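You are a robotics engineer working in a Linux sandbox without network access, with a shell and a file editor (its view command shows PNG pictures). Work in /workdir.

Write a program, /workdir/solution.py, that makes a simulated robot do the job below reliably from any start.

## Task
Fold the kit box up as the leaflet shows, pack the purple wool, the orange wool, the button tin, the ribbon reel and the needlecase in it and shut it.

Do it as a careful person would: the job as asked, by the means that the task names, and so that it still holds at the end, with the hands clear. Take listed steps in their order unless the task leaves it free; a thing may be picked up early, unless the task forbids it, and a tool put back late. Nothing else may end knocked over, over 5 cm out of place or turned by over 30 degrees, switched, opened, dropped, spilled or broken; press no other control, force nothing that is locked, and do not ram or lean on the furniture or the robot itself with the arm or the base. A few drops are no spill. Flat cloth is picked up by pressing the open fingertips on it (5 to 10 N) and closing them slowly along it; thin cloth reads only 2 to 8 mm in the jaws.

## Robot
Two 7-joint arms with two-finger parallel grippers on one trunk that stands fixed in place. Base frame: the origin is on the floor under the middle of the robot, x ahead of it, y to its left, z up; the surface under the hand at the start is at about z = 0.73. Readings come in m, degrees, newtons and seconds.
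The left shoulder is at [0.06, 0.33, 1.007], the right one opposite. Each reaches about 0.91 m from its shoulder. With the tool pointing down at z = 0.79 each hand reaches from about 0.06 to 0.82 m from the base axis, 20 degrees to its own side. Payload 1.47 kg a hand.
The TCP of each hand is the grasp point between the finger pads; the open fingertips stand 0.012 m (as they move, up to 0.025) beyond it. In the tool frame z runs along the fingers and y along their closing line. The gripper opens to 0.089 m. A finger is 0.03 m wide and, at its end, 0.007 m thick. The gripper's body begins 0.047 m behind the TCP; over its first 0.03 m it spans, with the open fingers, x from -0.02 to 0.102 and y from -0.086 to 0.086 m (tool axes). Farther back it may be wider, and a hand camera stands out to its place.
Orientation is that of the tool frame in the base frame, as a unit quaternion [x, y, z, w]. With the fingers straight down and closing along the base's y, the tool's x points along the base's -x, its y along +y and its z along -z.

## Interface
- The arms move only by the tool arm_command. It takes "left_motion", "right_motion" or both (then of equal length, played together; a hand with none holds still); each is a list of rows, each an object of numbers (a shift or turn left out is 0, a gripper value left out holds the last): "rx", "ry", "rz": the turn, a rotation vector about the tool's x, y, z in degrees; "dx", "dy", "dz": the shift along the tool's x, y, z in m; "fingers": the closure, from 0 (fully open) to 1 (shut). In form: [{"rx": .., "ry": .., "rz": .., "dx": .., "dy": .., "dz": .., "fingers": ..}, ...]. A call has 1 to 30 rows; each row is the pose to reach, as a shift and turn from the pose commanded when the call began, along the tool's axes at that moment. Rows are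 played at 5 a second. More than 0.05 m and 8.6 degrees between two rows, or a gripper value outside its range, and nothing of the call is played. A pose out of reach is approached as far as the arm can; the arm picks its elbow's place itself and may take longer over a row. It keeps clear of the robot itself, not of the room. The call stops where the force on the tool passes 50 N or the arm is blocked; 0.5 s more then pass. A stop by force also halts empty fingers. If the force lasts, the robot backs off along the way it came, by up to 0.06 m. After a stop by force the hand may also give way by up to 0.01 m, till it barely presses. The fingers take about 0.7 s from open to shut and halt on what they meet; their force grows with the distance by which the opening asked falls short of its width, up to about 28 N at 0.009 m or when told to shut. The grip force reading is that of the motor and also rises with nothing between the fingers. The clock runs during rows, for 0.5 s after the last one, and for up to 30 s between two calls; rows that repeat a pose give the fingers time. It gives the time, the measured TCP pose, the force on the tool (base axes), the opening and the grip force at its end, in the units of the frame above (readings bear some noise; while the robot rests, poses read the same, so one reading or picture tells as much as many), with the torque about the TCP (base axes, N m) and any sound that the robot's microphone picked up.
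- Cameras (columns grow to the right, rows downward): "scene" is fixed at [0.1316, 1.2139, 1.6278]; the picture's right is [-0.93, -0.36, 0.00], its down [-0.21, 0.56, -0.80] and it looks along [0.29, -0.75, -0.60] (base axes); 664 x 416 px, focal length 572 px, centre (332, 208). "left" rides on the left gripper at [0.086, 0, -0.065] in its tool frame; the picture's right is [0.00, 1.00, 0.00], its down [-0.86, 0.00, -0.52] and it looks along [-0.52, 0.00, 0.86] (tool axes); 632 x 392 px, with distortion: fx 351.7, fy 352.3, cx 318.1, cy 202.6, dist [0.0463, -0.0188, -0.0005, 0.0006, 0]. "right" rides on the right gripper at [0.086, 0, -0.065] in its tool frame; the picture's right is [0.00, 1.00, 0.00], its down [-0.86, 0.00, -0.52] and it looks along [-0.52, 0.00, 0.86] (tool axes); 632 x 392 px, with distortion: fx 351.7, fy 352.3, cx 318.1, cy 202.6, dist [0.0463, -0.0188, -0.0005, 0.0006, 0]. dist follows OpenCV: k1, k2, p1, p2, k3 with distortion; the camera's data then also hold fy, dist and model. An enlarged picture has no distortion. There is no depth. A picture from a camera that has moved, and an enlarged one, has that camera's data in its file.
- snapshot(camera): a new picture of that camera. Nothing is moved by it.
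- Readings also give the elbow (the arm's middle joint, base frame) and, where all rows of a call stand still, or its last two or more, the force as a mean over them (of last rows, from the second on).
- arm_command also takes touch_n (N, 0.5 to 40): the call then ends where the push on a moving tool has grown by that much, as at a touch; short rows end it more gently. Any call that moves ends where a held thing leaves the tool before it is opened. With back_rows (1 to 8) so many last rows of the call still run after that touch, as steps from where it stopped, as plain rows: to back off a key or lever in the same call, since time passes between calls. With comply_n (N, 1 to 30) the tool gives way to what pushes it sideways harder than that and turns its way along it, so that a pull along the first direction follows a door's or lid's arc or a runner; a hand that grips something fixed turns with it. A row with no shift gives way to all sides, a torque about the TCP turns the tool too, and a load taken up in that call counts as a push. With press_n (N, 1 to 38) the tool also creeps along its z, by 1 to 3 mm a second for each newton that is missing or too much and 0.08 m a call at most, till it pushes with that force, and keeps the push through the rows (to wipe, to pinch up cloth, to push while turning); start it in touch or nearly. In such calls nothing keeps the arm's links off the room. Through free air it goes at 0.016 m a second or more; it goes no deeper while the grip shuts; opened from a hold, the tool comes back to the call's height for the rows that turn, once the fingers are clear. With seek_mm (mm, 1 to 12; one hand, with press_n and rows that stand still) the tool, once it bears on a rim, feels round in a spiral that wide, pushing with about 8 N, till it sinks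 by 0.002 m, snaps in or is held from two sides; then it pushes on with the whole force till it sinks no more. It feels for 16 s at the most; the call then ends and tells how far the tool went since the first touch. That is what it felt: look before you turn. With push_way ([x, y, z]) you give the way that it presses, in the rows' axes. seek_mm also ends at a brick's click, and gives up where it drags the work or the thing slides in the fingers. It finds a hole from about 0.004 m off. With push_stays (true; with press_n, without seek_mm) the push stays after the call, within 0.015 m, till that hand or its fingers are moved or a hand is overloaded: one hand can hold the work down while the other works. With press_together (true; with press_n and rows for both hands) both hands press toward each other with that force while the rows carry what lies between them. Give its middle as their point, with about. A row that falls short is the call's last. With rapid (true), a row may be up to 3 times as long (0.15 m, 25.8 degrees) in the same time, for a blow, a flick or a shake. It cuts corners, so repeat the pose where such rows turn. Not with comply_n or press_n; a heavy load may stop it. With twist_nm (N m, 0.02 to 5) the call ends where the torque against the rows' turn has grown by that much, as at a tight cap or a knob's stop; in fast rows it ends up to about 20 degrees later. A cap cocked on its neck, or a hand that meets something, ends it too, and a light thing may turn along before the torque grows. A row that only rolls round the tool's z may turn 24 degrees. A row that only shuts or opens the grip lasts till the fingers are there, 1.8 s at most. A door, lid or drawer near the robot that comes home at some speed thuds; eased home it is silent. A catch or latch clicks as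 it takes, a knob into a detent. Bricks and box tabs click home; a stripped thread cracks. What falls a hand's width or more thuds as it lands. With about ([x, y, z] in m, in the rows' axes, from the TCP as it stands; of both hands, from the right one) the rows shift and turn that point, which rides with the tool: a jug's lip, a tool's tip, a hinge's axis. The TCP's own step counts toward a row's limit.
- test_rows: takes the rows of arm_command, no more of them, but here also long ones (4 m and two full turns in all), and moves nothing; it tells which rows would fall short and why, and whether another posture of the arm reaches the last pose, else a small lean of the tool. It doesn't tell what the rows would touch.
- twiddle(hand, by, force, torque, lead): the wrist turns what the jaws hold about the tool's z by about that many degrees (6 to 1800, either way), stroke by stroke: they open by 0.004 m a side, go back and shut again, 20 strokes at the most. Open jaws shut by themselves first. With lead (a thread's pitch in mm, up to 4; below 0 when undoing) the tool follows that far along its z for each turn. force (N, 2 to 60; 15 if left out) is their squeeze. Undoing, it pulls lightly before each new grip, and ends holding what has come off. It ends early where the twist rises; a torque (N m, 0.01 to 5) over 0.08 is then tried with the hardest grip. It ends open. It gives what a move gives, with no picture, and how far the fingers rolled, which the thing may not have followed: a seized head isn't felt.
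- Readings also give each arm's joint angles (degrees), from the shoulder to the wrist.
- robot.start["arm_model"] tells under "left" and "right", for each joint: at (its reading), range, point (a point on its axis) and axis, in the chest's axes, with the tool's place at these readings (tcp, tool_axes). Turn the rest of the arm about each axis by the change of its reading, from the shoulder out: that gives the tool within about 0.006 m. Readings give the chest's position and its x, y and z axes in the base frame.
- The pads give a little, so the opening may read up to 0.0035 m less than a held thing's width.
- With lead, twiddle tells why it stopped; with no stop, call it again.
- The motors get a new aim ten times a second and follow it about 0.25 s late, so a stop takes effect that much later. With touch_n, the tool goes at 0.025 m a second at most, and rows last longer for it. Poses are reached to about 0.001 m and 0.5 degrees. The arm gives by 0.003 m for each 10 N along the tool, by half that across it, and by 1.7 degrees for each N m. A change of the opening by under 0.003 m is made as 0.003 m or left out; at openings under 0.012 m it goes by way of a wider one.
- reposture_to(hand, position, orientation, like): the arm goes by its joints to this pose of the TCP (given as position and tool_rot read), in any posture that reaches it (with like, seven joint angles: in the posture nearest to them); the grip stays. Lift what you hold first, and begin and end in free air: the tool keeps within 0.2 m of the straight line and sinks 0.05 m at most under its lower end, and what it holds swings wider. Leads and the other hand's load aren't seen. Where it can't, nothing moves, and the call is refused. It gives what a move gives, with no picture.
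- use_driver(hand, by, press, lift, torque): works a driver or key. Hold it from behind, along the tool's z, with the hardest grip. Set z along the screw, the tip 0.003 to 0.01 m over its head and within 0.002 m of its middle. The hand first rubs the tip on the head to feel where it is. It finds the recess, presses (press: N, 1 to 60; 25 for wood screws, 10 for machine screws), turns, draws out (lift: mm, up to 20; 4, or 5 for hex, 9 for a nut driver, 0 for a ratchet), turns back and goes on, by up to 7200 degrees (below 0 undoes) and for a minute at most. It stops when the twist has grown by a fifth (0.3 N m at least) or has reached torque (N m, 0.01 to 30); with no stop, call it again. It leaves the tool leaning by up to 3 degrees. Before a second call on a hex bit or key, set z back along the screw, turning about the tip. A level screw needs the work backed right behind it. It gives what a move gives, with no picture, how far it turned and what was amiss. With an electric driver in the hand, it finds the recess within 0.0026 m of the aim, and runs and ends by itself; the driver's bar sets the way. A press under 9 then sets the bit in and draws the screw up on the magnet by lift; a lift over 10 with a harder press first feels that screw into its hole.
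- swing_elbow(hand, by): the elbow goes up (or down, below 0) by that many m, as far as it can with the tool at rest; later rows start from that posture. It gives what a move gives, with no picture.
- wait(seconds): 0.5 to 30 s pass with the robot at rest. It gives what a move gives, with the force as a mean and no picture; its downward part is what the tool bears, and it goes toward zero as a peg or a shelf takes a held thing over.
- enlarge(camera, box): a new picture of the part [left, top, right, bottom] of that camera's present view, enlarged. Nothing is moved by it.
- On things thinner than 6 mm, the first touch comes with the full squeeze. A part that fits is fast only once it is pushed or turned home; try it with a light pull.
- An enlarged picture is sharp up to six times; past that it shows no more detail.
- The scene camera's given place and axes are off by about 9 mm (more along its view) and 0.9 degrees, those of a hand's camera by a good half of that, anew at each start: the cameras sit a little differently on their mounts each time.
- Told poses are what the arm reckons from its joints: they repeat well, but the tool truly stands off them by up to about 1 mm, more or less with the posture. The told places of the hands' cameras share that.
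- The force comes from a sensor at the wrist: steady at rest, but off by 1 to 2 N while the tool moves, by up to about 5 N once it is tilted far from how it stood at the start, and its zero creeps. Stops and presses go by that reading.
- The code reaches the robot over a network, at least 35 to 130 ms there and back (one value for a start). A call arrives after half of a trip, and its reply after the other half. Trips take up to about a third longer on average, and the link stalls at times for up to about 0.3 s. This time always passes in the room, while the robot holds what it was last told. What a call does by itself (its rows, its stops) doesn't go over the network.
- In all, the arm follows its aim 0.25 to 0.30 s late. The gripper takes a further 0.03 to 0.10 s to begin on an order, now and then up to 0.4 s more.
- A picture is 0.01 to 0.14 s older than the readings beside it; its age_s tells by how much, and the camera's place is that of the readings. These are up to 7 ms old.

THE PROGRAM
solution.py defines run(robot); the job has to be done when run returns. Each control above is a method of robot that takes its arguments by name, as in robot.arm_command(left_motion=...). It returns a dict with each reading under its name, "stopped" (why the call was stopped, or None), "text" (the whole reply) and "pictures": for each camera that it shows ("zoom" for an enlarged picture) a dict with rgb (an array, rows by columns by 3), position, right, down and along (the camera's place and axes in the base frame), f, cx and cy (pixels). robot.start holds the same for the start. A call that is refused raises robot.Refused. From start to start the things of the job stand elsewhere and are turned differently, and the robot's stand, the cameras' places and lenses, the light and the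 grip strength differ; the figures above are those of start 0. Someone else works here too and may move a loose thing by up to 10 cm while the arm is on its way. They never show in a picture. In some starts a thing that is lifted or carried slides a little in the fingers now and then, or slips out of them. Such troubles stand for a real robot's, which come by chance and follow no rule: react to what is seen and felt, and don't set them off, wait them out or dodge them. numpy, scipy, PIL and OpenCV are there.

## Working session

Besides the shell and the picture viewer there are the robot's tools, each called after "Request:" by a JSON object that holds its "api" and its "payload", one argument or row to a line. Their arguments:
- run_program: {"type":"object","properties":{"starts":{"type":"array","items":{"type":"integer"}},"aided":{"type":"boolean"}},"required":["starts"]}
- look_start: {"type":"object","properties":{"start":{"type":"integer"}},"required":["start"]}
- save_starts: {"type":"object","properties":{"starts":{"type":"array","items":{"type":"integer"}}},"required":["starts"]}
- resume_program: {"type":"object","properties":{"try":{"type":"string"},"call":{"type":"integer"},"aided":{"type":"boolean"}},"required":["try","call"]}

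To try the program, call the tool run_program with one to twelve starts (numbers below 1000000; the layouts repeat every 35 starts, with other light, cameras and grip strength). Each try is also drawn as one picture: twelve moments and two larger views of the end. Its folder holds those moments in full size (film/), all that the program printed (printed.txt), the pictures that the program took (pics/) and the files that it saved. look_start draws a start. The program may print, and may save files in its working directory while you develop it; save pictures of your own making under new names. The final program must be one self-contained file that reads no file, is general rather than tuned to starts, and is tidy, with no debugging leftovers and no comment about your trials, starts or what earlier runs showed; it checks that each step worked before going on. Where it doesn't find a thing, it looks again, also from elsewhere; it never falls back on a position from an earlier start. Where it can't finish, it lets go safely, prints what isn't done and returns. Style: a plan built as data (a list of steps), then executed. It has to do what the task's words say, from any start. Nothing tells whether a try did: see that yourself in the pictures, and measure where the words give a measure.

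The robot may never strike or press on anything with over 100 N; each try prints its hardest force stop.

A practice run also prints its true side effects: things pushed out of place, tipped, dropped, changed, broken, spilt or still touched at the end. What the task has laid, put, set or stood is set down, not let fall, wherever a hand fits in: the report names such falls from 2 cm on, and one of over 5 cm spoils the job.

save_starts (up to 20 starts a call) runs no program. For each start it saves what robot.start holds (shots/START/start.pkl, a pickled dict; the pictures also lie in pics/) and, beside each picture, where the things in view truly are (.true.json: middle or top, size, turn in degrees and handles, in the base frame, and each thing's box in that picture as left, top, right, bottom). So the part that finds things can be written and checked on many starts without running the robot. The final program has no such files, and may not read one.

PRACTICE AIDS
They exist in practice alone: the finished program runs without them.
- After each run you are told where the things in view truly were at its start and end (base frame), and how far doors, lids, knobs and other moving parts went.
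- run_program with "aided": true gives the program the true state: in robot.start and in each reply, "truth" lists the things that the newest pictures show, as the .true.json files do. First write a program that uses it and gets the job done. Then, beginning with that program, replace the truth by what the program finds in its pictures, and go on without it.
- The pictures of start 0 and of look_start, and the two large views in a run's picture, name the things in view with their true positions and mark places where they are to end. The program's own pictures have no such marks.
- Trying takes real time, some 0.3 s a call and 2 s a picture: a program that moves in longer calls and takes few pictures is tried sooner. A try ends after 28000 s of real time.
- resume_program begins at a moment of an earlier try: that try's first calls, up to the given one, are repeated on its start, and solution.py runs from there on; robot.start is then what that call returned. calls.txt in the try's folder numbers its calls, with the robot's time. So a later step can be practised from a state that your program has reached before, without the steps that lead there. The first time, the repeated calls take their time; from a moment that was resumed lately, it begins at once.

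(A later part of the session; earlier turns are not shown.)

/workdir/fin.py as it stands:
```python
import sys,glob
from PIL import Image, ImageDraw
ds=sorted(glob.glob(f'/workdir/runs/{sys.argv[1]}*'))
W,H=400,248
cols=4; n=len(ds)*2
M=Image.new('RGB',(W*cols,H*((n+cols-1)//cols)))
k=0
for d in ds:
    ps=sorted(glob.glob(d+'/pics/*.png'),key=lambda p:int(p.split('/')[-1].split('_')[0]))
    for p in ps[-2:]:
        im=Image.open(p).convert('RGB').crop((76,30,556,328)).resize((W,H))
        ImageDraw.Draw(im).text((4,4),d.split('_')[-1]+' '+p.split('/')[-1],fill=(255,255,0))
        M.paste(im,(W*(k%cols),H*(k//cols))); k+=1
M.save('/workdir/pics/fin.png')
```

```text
start 38591: the program ran to its end; ended at 852 s after 449 calls; force stops 0; side effects: none; picture: runs/135_start38591/film.png
truly, at the start (base frame, m): kit box middle [0.438, 0.22, 0.731], turned 23.0 degrees; purple wool middle [0.813, 0.007, 0.739], turned 151.0 degrees; kit box inside top [0.437, 0.222, 0.733], turned 23.0 degrees; orange wool middle [0.668, -0.006, 0.739], turned 2.0 degrees; button tin middle [0.696, -0.1, 0.739], turned -149.0 degrees; ribbon reel middle [0.6, -0.139, 0.738], turned -32.0 degrees; needlecase middle [0.492, -0.137, 0.738], turned -3.0 degrees; kit box front wall middle [0.477, 0.127, 0.731], turned to -0.0 degrees (shut 90.0, open 0.0); kit box left side middle [0.326, 0.173, 0.731], turned to 0.0 degrees (shut 90.0, open 0.0); kit box wall top middle [0.488, 0.101, 0.731], turned to -0.0 degrees (shut 90.0, open 0.0); kit box left front ear middle [0.366, 0.079, 0.731], turned to -0.0 degrees (shut 90.0, open 0.0); kit box back wall middle [0.399, 0.314, 0.731], turned to -0.0 degrees (shut 90.0, open 0.0); kit box inner wall middle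 [0.498, 0.076, 0.731], turned to -0.0 degrees (shut 90.0, open 0.0); kit box right side middle [0.55, 0.267, 0.731], turned to 0.0 degrees (shut 90.0, open 0.0); kit box left back ear middle [0.287, 0.266, 0.731], turned to 0.0 degrees (shut 90.0, open 0.0); kit box right front ear middle [0.589, 0.172, 0.731], turned to -0.0 degrees (shut 90.0, open 0.0)
truly, at the end (base frame, m): kit box middle [0.476, 0.166, 0.731], turned -4.0 degrees; purple wool middle [0.427, 0.14, 0.742], turned 86.0 degrees; kit box inside top [0.476, 0.168, 0.733], turned -4.0 degrees; button tin middle [0.501, 0.203, 0.742], turned 96.0 degrees; kit box left back ear middle [0.412, 0.244, 0.756], turned to 89.4 degrees (shut 90.0, open 0.0); kit box back wall middle [0.481, 0.243, 0.756], turned to 87.4 degrees (shut 90.0, open 0.0); kit box left lid wing middle [0.385, 0.176, 0.761], turned to 89.5 degrees (shut 90.0, open 0.0); kit box lid middle [0.477, 0.173, 0.78], turned to 93.2 degrees (shut 90.0, open 0.0); kit box left side middle [0.38, 0.172, 0.756], turned to 90.0 degrees (shut 90.0, open 0.0); kit box right back ear middle [0.55, 0.235, 0.756], turned to 89.4 degrees (shut 90.0, open 0.0); kit box wall top middle [0.472, 0.092, 0.781], turned to 88.4 degrees (shut 90.0, open 0.0); kit box front wall middle [0.471, 0.089, 0.756], turned to 89.4 degrees (shut 90.0, open 0.0); kit box left front ear middle [0.405, 0.097, 0.756], turned to 89.6 degrees (shut 90.0, open 0.0); kit box inner wall middle [0.472, 0.096, 0.757], turned to 90.8 degrees (shut 90.0, open 0.0); kit box lid flap middle [0.472, 0.101, 0.759], turned to 86.5 degrees (shut 90.0, open 0.0); kit box right front ear middle [0.539, 0.088, 0.756], turned to 89.6 degrees (shut 90.0, open 0.0)
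truly, parts that move: kit box front wall turns from 90 (shut) to 0 (open) degrees: -0 at the start, -0 to 90.6 on the way, 89.4 at the end; kit box left side turns from 90 (shut) to 0 (open) degrees: 0 at the start, 0 to 161.6 on the way, 90 at the end; kit box wall top turns from 90 (shut) to 0 (open) degrees: -0 at the start, -0.1 to 98.5 on the way, 88.4 at the end; kit box left front ear turns from 90 (shut) to 0 (open) degrees: -0 at the start, -78.8 to 152.9 on the way, 89.6 at the end; kit box back wall turns from 90 (shut) to 0 (open) degrees: -0 at the start, -0 to 90.5 on the way, 87.4 at the end; kit box inner wall turns from 90 (shut) to 0 (open) degrees: -0 at the start, -0 to 109.4 on the way, 90.8 at the end; kit box right side turns from 90 (shut) to 0 (open) degrees: 0 at the start, 0 to 161.4 on the way, 89.6 at the end; kit box left back ear turns from 90 (shut) to 0 (open) degrees: 0 at the start, -78.9 to 151.8 on the way, 89.4 at the end
The box is folded, packed and shut.

start 39188: the program ran to its end; ended at 888 s after 451 calls; force stops 0; side effects: none; picture: runs/135_start39188/film.png
truly, at the start (base frame, m): kit box middle [0.534, 0.175, 0.731], turned 84.0 degrees; purple wool middle [0.835, -0.176, 0.739], turned -121.0 degrees; kit box inside top [0.533, 0.175, 0.733], turned 84.0 degrees; orange wool middle [0.488, -0.121, 0.739], turned -104.0 degrees; button tin middle [0.749, -0.19, 0.739], turned -71.0 degrees; ribbon reel middle [0.672, -0.156, 0.738], turned 100.0 degrees; needlecase middle [0.583, -0.132, 0.738], turned -132.0 degrees; kit box back wall middle [0.434, 0.186, 0.731], turned to -0.0 degrees (shut 90.0, open 0.0); kit box left back ear middle [0.421, 0.066, 0.731], turned to 0.0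 degrees (shut 90.0, open 0.0); kit box lid middle [0.338, 0.196, 0.731], turned to 0.0 degrees (shut 90.0, open 0.0); kit box left side middle [0.521, 0.054, 0.731], turned to 0.0 degrees (shut 90.0, open 0.0); kit box left lid wing middle [0.323, 0.087, 0.731], turned to 0.0 degrees (shut 90.0, open 0.0); kit box right back ear middle [0.447, 0.306, 0.731], turned to 0.0 degrees (shut 90.0, open 0.0); kit box right side middle [0.547, 0.295, 0.731], turned to 0.0 degrees (shut 90.0, open 0.0); kit box right lid wing middle [0.347, 0.307, 0.731], turned to 0.0 degrees (shut 90.0, open 0.0); kit box front wall middle [0.635, 0.164, 0.731], turned to -0.0 degrees (shut 90.0, open 0.0)
truly, at the end (base frame, m): kit box middle [0.47, 0.164, 0.731], turned -3.0 degrees; kit box inside top [0.47, 0.165, 0.733], turned -3.0 degrees; orange wool middle [0.478, 0.134, 0.742], turned 87.0 degrees; needlecase middle [0.528, 0.144, 0.741], turned 87.0 degrees; kit box left back ear middle [0.405, 0.241, 0.756], turned to 89.4 degrees (shut 90.0, open 0.0); kit box back wall middle [0.474, 0.241, 0.756], turned to 87.4 degrees (shut 90.0, open 0.0); kit box left lid wing middle [0.378, 0.173, 0.762], turned to 89.8 degrees (shut 90.0, open 0.0); kit box lid middle [0.471, 0.171, 0.781], turned to 92.2 degrees (shut 90.0, open 0.0); kit box right back ear middle [0.543, 0.233, 0.756], turned to 89.4 degrees (shut 90.0, open 0.0); kit box left side middle [0.374, 0.169, 0.756], turned to 90.0 degrees (shut 90.0, open 0.0); kit box wall top middle [0.466, 0.09, 0.781], turned to 88.7 degrees (shut 90.0, open 0.0); kit box front wall middle [0.466, 0.087, 0.756], turned to 89.4 degrees (shut 90.0, open 0.0); kit box left front ear middle [0.399, 0.094, 0.756], turned to 89.6 degrees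 (shut 90.0, open 0.0); kit box inner wall middle [0.466, 0.094, 0.757], turned to 90.5 degrees (shut 90.0, open 0.0); kit box lid flap middle [0.466, 0.098, 0.761], turned to 87.4 degrees (shut 90.0, open 0.0); kit box right front ear middle [0.533, 0.087, 0.756], turned to 89.6 degrees (shut 90.0, open 0.0)
truly, parts that move: kit box back wall turns from 90 (shut) to 0 (open) degrees: -0 at the start, -0 to 90.5 on the way, 87.4 at the end; kit box left back ear turns from 90 (shut) to 0 (open) degrees: 0 at the start, -78.9 to 150.5 on the way, 89.4 at the end; kit box lid turns from 90 (shut) to 0 (open) degrees: 0 at the start, -2.5 to 92.2 on the way, 92.2 at the end; kit box left side turns from 90 (shut) to 0 (open) degrees: 0 at the start, 0 to 161.7 on the way, 90 at the end; kit box left lid wing turns from 90 (shut) to 0 (open) degrees: 0 at the start, 0 to 172 on the way, 89.8 at the end; kit box right back ear turns from 90 (shut) to 0 (open) degrees: 0 at the start, -78.9 to 150.1 on the way, 89.4 at the end; kit box right side turns from 90 (shut) to 0 (open) degrees: 0 at the start, -0.1 to 161.5 on the way, 89.9 at the end; kit box right lid wing turns from 90 (shut) to 0 (open) degrees: 0 at the start, 0 to 172 on the way, 89.8 at the end
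The box is folded, packed and shut.

start 39787: the program ran to its end; ended at 812 s after 438 calls; force stops 0; side effects: none; picture: runs/135_start39787/film.png
truly, at the start (base frame, m): kit box middle [0.579, 0.218, 0.731], turned 31.0 degrees; purple wool middle [0.545, -0.047, 0.739], turned -3.0 degrees; kit box inside top [0.578, 0.22, 0.733], turned 31.0 degrees; orange wool middle [0.622, -0.205, 0.739], turned -143.0 degrees; button tin middle [0.397, 0.021, 0.739], turned -130.0 degrees; ribbon reel middle [0.702, -0.047, 0.738], turned -148.0 degrees; needlecase middle [0.606, -0.11, 0.738], turned -23.0 degrees; kit box left back ear middle [0.423, 0.243, 0.731], turned to 0.0 degrees (shut 90.0, open 0.0); kit box back wall middle [0.527, 0.305, 0.731], turned to -0.0 degrees (shut 90.0, open 0.0); kit box left lid wing middle [0.381, 0.333, 0.731], turned to 0.0 degrees (shut 90.0, open 0.0); kit box left side middle [0.475, 0.156, 0.731], turned to 0.0 degrees (shut 90.0, open 0.0); kit box lid middle [0.477, 0.388, 0.731], turned to 0.0 degrees (shut 90.0, open 0.0); kit box left front ear middle [0.528, 0.068, 0.731], turned to -0.0 degrees (shut 90.0, open 0.0); kit box right back ear middle [0.631, 0.367, 0.731], turned to 0.0 degrees (shut 90.0, open 0.0); kit box lid flap middle [0.431, 0.466, 0.731], turned to 0.0 degrees (shut 90.0, open 0.0); kit box right lid wing middle [0.571, 0.447, 0.731], turned to 0.0 degrees (shut 90.0, open 0.0)
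truly, at the end (base frame, m): kit box middle [0.48, 0.16, 0.731], turned -3.0 degrees; purple wool middle [0.43, 0.133, 0.742], turned -93.0 degrees; kit box inside top [0.48, 0.162, 0.733], turned -3.0 degrees; needlecase middle [0.536, 0.138, 0.741], turned -93.0 degrees; kit box left back ear middle [0.415, 0.237, 0.756], turned to 89.4 degrees (shut 90.0, open 0.0); kit box back wall middle [0.484, 0.238, 0.756], turned to 87.4 degrees (shut 90.0, open 0.0); kit box left lid wing middle [0.388, 0.169, 0.761], turned to 89.2 degrees (shut 90.0, open 0.0); kit box lid middle [0.481, 0.168, 0.78], turned to 93.1 degrees (shut 90.0, open 0.0); kit box left side middle [0.384, 0.165, 0.756], turned to 90.0 degrees (shut 90.0, open 0.0); kit box right back ear middle [0.553, 0.23, 0.756], turned to 89.5 degrees (shut 90.0, open 0.0); kit box wall top middle [0.477, 0.087, 0.781], turned to 87.7 degrees (shut 90.0, open 0.0); kit box front wall middle [0.476, 0.084, 0.756], turned to 89.4 degrees (shut 90.0, open 0.0); kit box left front ear middle [0.409, 0.091, 0.756], turned to 89.6 degrees (shut 90.0, open 0.0); kit box inner wall middle [0.477, 0.091, 0.757], turned to 91.5 degrees (shut 90.0, open 0.0); kit box lid flap middle [0.477, 0.095, 0.759], turned to 86.6 degrees (shut 90.0, open 0.0); kit box right front ear middle [0.544, 0.084, 0.756], turned to 89.6 degrees (shut 90.0, open 0.0)
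truly, parts that move: kit box left back ear turns from 90 (shut) to 0 (open) degrees: 0 at the start, -78.9 to 151.8 on the way, 89.4 at the end; kit box back wall turns from 90 (shut) to 0 (open) degrees: -0 at the start, -0 to 90.5 on the way, 87.4 at the end; kit box left lid wing turns from 90 (shut) to 0 (open) degrees: 0 at the start, 0 to 172 on the way, 89.2 at the end; kit box left side turns from 90 (shut) to 0 (open) degrees: 0 at the start, 0 to 161.6 on the way, 90 at the end; kit box lid turns from 90 (shut) to 0 (open) degrees: 0 at the start, -2.6 to 93.1 on the way, 93.1 at the end; kit box left front ear turns from 90 (shut) to 0 (open) degrees: -0 at the start, -78.8 to 151.9 on the way, 89.6 at the end; kit box right back ear turns from 90 (shut) to 0 (open) degrees: 0 at the start, -78.9 to 154.2 on the way, 89.5 at the end; kit box lid flap turns from 90 (shut) to 0 (open) degrees: 0 at the start, -1 to 114.3 on the way, 86.6 at the end
The box is folded, packed and shut.

start 40384: the program ran to its end; ended at 884 s after 486 calls; force stops 0; side effects: none; picture: runs/135_start40384/film.png
truly, at the start (base frame, m): kit box middle [0.629, 0.279, 0.731], turned 50.0 degrees; purple wool middle [0.614, 0.053, 0.739], turned 176.0 degrees; kit box inside top [0.627, 0.28, 0.733], turned 50.0 degrees; orange wool middle [0.531, -0.011, 0.739], turned -171.0 degrees; button tin middle [0.663, -0.111, 0.739], turned -169.0 degrees; ribbon reel middle [0.774, -0.018, 0.738], turned 151.0 degrees; needlecase middle [0.677, -0.029, 0.738], turned 15.0 degrees; kit box left lid wing middle [0.404, 0.324, 0.731], turned to 0.0 degrees (shut 90.0, open 0.0); kit box left back ear middle [0.474, 0.252, 0.731], turned to 0.0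 degrees (shut 90.0, open 0.0); kit box left side middle [0.55, 0.187, 0.731], turned to 0.0 degrees (shut 90.0, open 0.0); kit box lid middle [0.478, 0.407, 0.731], turned to 0.0 degrees (shut 90.0, open 0.0); kit box back wall middle [0.552, 0.345, 0.731], turned to -0.0 degrees (shut 90.0, open 0.0); kit box lid flap middle [0.408, 0.466, 0.731], turned to 0.0 degrees (shut 90.0, open 0.0); kit box left front ear middle [0.629, 0.121, 0.731], turned to -0.0 degrees (shut 90.0, open 0.0); kit box right lid wing middle [0.548, 0.493, 0.731], turned to 0.0 degrees (shut 90.0, open 0.0); kit box right back ear middle [0.63, 0.437, 0.731], turned to 0.0 degrees (shut 90.0, open 0.0)
truly, at the end (base frame, m): kit box middle [0.477, 0.167, 0.731], turned -3.0 degrees; kit box inside top [0.477, 0.168, 0.733], turned -3.0 degrees; orange wool middle [0.484, 0.138, 0.742], turned 87.0 degrees; button tin middle [0.501, 0.205, 0.742], turned 73.0 degrees; needlecase middle [0.533, 0.145, 0.741], turned -92.0 degrees; kit box left back ear middle [0.411, 0.243, 0.756], turned to 89.4 degrees (shut 90.0, open 0.0); kit box back wall middle [0.48, 0.244, 0.756], turned to 87.5 degrees (shut 90.0, open 0.0); kit box left lid wing middle [0.385, 0.175, 0.76], turned to 89.4 degrees (shut 90.0, open 0.0); kit box lid middle [0.477, 0.174, 0.779], turned to 93.6 degrees (shut 90.0, open 0.0); kit box left side middle [0.38, 0.171, 0.756], turned to 89.9 degrees (shut 90.0, open 0.0); kit box right back ear middle [0.549, 0.237, 0.756], turned to 89.4 degrees (shut 90.0, open 0.0); kit box wall top middle [0.473, 0.093, 0.781], turned to 89.8 degrees (shut 90.0, open 0.0); kit box front wall middle [0.473, 0.09, 0.756], turned to 89.4 degrees (shut 90.0, open 0.0); kit box left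 front ear middle [0.406, 0.096, 0.756], turned to 89.6 degrees (shut 90.0, open 0.0); kit box inner wall middle [0.474, 0.097, 0.756], turned to 89.4 degrees (shut 90.0, open 0.0); kit box lid flap middle [0.474, 0.101, 0.758], turned to 86.1 degrees (shut 90.0, open 0.0)
truly, parts that move: kit box left lid wing turns from 90 (shut) to 0 (open) degrees: 0 at the start, 0 to 172 on the way, 89.4 at the end; kit box left back ear turns from 90 (shut) to 0 (open) degrees: 0 at the start, -78.9 to 153.8 on the way, 89.4 at the end; kit box left side turns from 90 (shut) to 0 (open) degrees: 0 at the start, 0 to 161.6 on the way, 89.9 at the end; kit box lid turns from 90 (shut) to 0 (open) degrees: 0 at the start, -2.8 to 93.6 on the way, 93.6 at the end; kit box back wall turns from 90 (shut) to 0 (open) degrees: -0 at the start, -0 to 90.5 on the way, 87.5 at the end; kit box lid flap turns from 90 (shut) to 0 (open) degrees: 0 at the start, -0.9 to 117.1 on the way, 86.1 at the end; kit box left front ear turns from 90 (shut) to 0 (open) degrees: -0 at the start, -78.9 to 155.5 on the way, 89.6 at the end; kit box right lid wing turns from 90 (shut) to 0 (open) degrees: 0 at the start, 0 to 172 on the way, 89.4 at the end
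pack the button tin: the fingers cannot get down to the table
The box is folded, packed and shut.

start 40958: the program ran to its end; ended at 830 s after 442 calls; force stops 1, the hardest at 50 N; side effects: none; picture: runs/135_start40958/film.png
truly, at the start (base frame, m): kit box middle [0.447, 0.132, 0.731], turned 24.0 degrees; purple wool middle [0.614, -0.101, 0.739], turned 137.0 degrees; kit box inside top [0.446, 0.134, 0.733], turned 24.0 degrees; orange wool middle [0.764, -0.165, 0.739], turned -13.0 degrees; button tin middle [0.55, -0.238, 0.739], turned 137.0 degrees; ribbon reel middle [0.687, -0.264, 0.738], turned 145.0 degrees; needlecase middle [0.83, -0.079, 0.738], turned 155.0 degrees; kit box right side middle [0.558, 0.181, 0.731], turned to 0.0 degrees (shut 90.0, open 0.0); kit box right back ear middle [0.517, 0.273, 0.731], turned to 0.0 degrees (shut 90.0, open 0.0); kit box right front ear middle [0.599, 0.087, 0.731], turned to -0.0 degrees (shut 90.0, open 0.0); kit box back wall middle [0.406, 0.225, 0.731], turned to -0.0 degrees (shut 90.0, open 0.0); leaflet middle [0.824, 0.271, 0.863], turned -77.0 degrees; kit box right lid wing middle [0.468, 0.36, 0.731], turned to 0.0 degrees (shut 90.0, open 0.0); kit box front wall middle [0.488, 0.039, 0.731], turned to -0.0 degrees (shut 90.0, open 0.0); kit box wall top middle [0.499, 0.014, 0.731], turned to -0.0 degrees (shut 90.0, open 0.0); kit box lid middle [0.368, 0.313, 0.731], turned to 0.0 degrees (shut 90.0, open 0.0)
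truly, at the end (base frame, m): kit box middle [0.469, 0.169, 0.731], turned -3.0 degrees; purple wool middle [0.421, 0.143, 0.742], turned 87.0 degrees; kit box inside top [0.469, 0.171, 0.733], turned -3.0 degrees; needlecase middle [0.525, 0.147, 0.741], turned 88.0 degrees; kit box left back ear middle [0.404, 0.246, 0.756], turned to 89.4 degrees (shut 90.0, open 0.0); kit box back wall middle [0.473, 0.247, 0.756], turned to 87.5 degrees (shut 90.0, open 0.0); kit box lid middle [0.47, 0.176, 0.78], turned to 93.2 degrees (shut 90.0, open 0.0); kit box left lid wing middle [0.378, 0.177, 0.761], turned to 89.7 degrees (shut 90.0, open 0.0); kit box right back ear middle [0.542, 0.239, 0.756], turned to 89.4 degrees (shut 90.0, open 0.0); kit box left side middle [0.373, 0.173, 0.756], turned to 89.9 degrees (shut 90.0, open 0.0); kit box wall top middle [0.466, 0.096, 0.781], turned to 89.5 degrees (shut 90.0, open 0.0); kit box front wall middle [0.466, 0.092, 0.756], turned to 89.4 degrees (shut 90.0, open 0.0); kit box left front ear middle [0.399, 0.099, 0.756], turned to 89.6 degrees (shut 90.0, open 0.0); kit box inner wall middle [0.466, 0.099, 0.756], turned to 89.6 degrees (shut 90.0, open 0.0); kit box lid flap middle [0.466, 0.104, 0.759], turned to 86.5 degrees (shut 90.0, open 0.0); heddle block middle [0.5, 0.69, 0.75], turned -90.0 degrees
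truly, parts that move: kit box right side turns from 90 (shut) to 0 (open) degrees: 0 at the start, 0 to 161.5 on the way, 90 at the end; kit box right back ear turns from 90 (shut) to 0 (open) degrees: 0 at the start, -78.8 to 150.4 on the way, 89.4 at the end; kit box right front ear turns from 90 (shut) to 0 (open) degrees: -0 at the start, -78.8 to 150.6 on the way, 89.6 at the end; kit box back wall turns from 90 (shut) to 0 (open) degrees: -0 at the start, -0 to 90.5 on the way, 87.5 at the end; kit box right lid wing turns from 90 (shut) to 0 (open) degrees: 0 at the start, 0 to 172 on the way, 89.6 at the end; kit box front wall turns from 90 (shut) to 0 (open) degrees: -0 at the start, -0 to 90.6 on the way, 89.4 at the end; kit box wall top turns from 90 (shut) to 0 (open) degrees: -0 at the start, -0.1 to 97.9 on the way, 89.5 at the end; kit box lid turns from 90 (shut) to 0 (open) degrees: 0 at the start, -2.8 to 93.2 on the way, 93.2 at the end
raise the right side: stopped in row 4 (right hand): the force on the tool passed its limit at 50 N (the readings are from after the stop); the commanded pose is now the measured one
The box is folded, packed and shut.

start 41558: the program ran to its end; ended at 889 s after 470 calls; force stops 0; side effects: none; picture: runs/135_start41558/film.png
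truly, at the start (base frame, m): kit box middle [0.515, 0.256, 0.731], turned 13.0 degrees; purple wool middle [0.447, -0.051, 0.739], turned -153.0 degrees; kit box inside top [0.515, 0.258, 0.733], turned 13.0 degrees; orange wool middle [0.614, -0.122, 0.739], turned 27.0 degrees; button tin middle [0.731, -0.118, 0.739], turned 16.0 degrees; ribbon reel middle [0.564, 0.01, 0.738], turned 131.0 degrees; needlecase middle [0.811, -0.027, 0.738], turned -158.0 degrees; kit box back wall middle [0.493, 0.355, 0.731], turned to -0.0 degrees (shut 90.0, open 0.0); kit box left side middle [0.397, 0.23, 0.731], turned to 0.0 degrees (shut 90.0, open 0.0); kit box front wall middle [0.537, 0.157, 0.731], turned to -0.0 degrees (shut 90.0, open 0.0); kit box left back ear middle [0.375, 0.328, 0.731], turned to 0.0 degrees (shut 90.0, open 0.0); kit box wall top middle [0.543, 0.13, 0.731], turned to -0.0 degrees (shut 90.0, open 0.0); kit box right side middle [0.634, 0.282, 0.731], turned to 0.0 degrees (shut 90.0, open 0.0); kit box left front ear middle [0.42, 0.13, 0.731], turned to -0.0 degrees (shut 90.0, open 0.0); kit box inner wall middle [0.549, 0.103, 0.731], turned to -0.0 degrees (shut 90.0, open 0.0); kit box right back ear middle [0.612, 0.38, 0.731], turned to 0.0 degrees (shut 90.0, open 0.0)
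truly, at the end (base frame, m): kit box middle [0.475, 0.164, 0.731], turned -2.0 degrees; purple wool middle [0.425, 0.138, 0.742], turned 88.0 degrees; kit box inside top [0.476, 0.165, 0.733], turned -2.0 degrees; orange wool middle [0.483, 0.136, 0.742], turned -92.0 degrees; ribbon reel middle [0.435, 0.203, 0.741], turned 5.0 degrees; needlecase middle [0.53, 0.142, 0.741], turned 88.0 degrees; kit box left back ear middle [0.409, 0.24, 0.756], turned to 89.4 degrees (shut 90.0, open 0.0); kit box back wall middle [0.479, 0.241, 0.756], turned to 87.4 degrees (shut 90.0, open 0.0); kit box left lid wing middle [0.384, 0.172, 0.761], turned to 89.5 degrees (shut 90.0, open 0.0); kit box lid middle [0.476, 0.171, 0.78], turned to 93.2 degrees (shut 90.0, open 0.0); kit box right back ear middle [0.547, 0.234, 0.756], turned to 89.4 degrees (shut 90.0, open 0.0); kit box left side middle [0.379, 0.168, 0.756], turned to 89.9 degrees (shut 90.0, open 0.0); kit box wall top middle [0.472, 0.09, 0.781], turned to 89.4 degrees (shut 90.0, open 0.0); kit box front wall middle [0.472, 0.087, 0.756], turned to 89.4 degrees (shut 90.0, open 0.0); kit box left front ear middle [0.405, 0.093, 0.756], turned to 89.6 degrees (shut 90.0, open 0.0); kit box inner wall middle [0.473, 0.094, 0.756], turned to 89.8 degrees (shut 90.0, open 0.0)
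truly, parts that move: kit box back wall turns from 90 (shut) to 0 (open) degrees: -0 at the start, -0 to 90.5 on the way, 87.4 at the end; kit box left side turns from 90 (shut) to 0 (open) degrees: 0 at the start, 0 to 161.6 on the way, 89.9 at the end; kit box front wall turns from 90 (shut) to 0 (open) degrees: -0 at the start, -0 to 90.6 on the way, 89.4 at the end; kit box left back ear turns from 90 (shut) to 0 (open) degrees: 0 at the start, -78.9 to 150.4 on the way, 89.4 at the end; kit box wall top turns from 90 (shut) to 0 (open) degrees: -0 at the start, -0 to 98.4 on the way, 89.4 at the end; kit box right side turns from 90 (shut) to 0 (open) degrees: 0 at the start, 0 to 161.3 on the way, 90 at the end; kit box left front ear turns from 90 (shut) to 0 (open) degrees: -0 at the start, -78.9 to 151.7 on the way, 89.6 at the end; kit box inner wall turns from 90 (shut) to 0 (open) degrees: -0 at the start, -0 to 109.2 on the way, 89.8 at the end
The box is folded, packed and shut.
```

```bash
cd /workdir && cmp solution.py runs/135_start35031/solution.py && echo same; python3 fin.py 135; ls runs | tail -15
```

```text
same
132_start31426
133_start31426
134_start31426
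135_start35031
135_start35628
135_start36206
135_start36786
135_start37382
135_start37994
135_start38591
135_start39188
135_start39787
135_start40384
135_start40958
135_start41558
```

View /workdir/pics/fin.png

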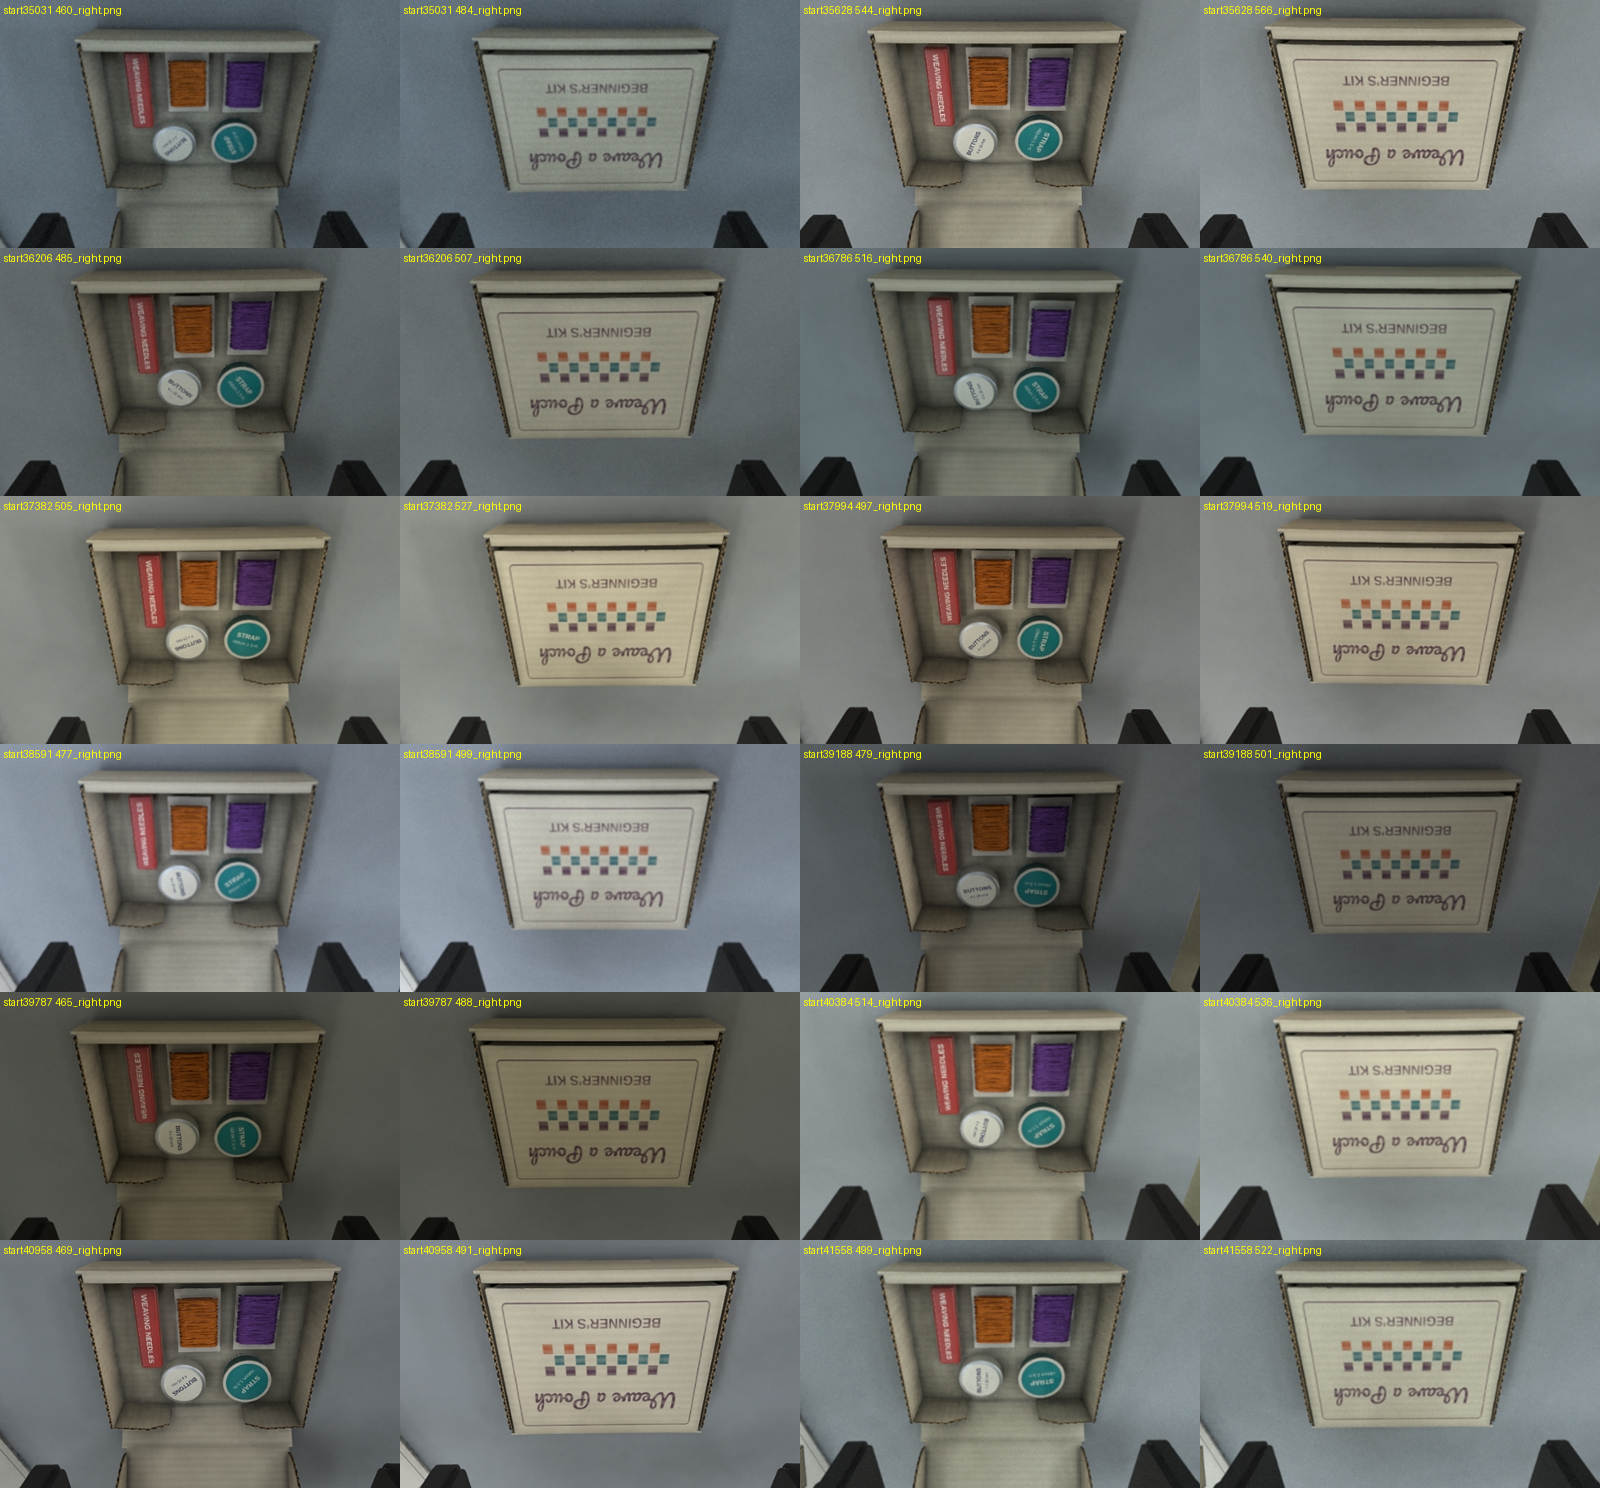

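```bash
cd /workdir && ls runs/135_start40958; cat runs/135_start40958/printed.txt; grep -n -i -E "stop|force" runs/135_start40958/calls.txt | head -20; head -5 runs/135_start40958/calls.txt | cut -c1-300; wc solution.py
```

```text
calls.txt
film
film.png
pics
printed.txt
solution.py
raise the right side: stopped in row 4 (right hand): the force on the tool passed its limit at 50 N (the readings are from after the stop); the commanded pose is now the measured one
The box is folded, packed and shut.
1 3.9 s reposture_to
2 5.0 s arm_command
3 8.8 s reposture_to
4 9.8 s arm_command
5 9.9 s snapshot
 1359  7999 63823 solution.py
```

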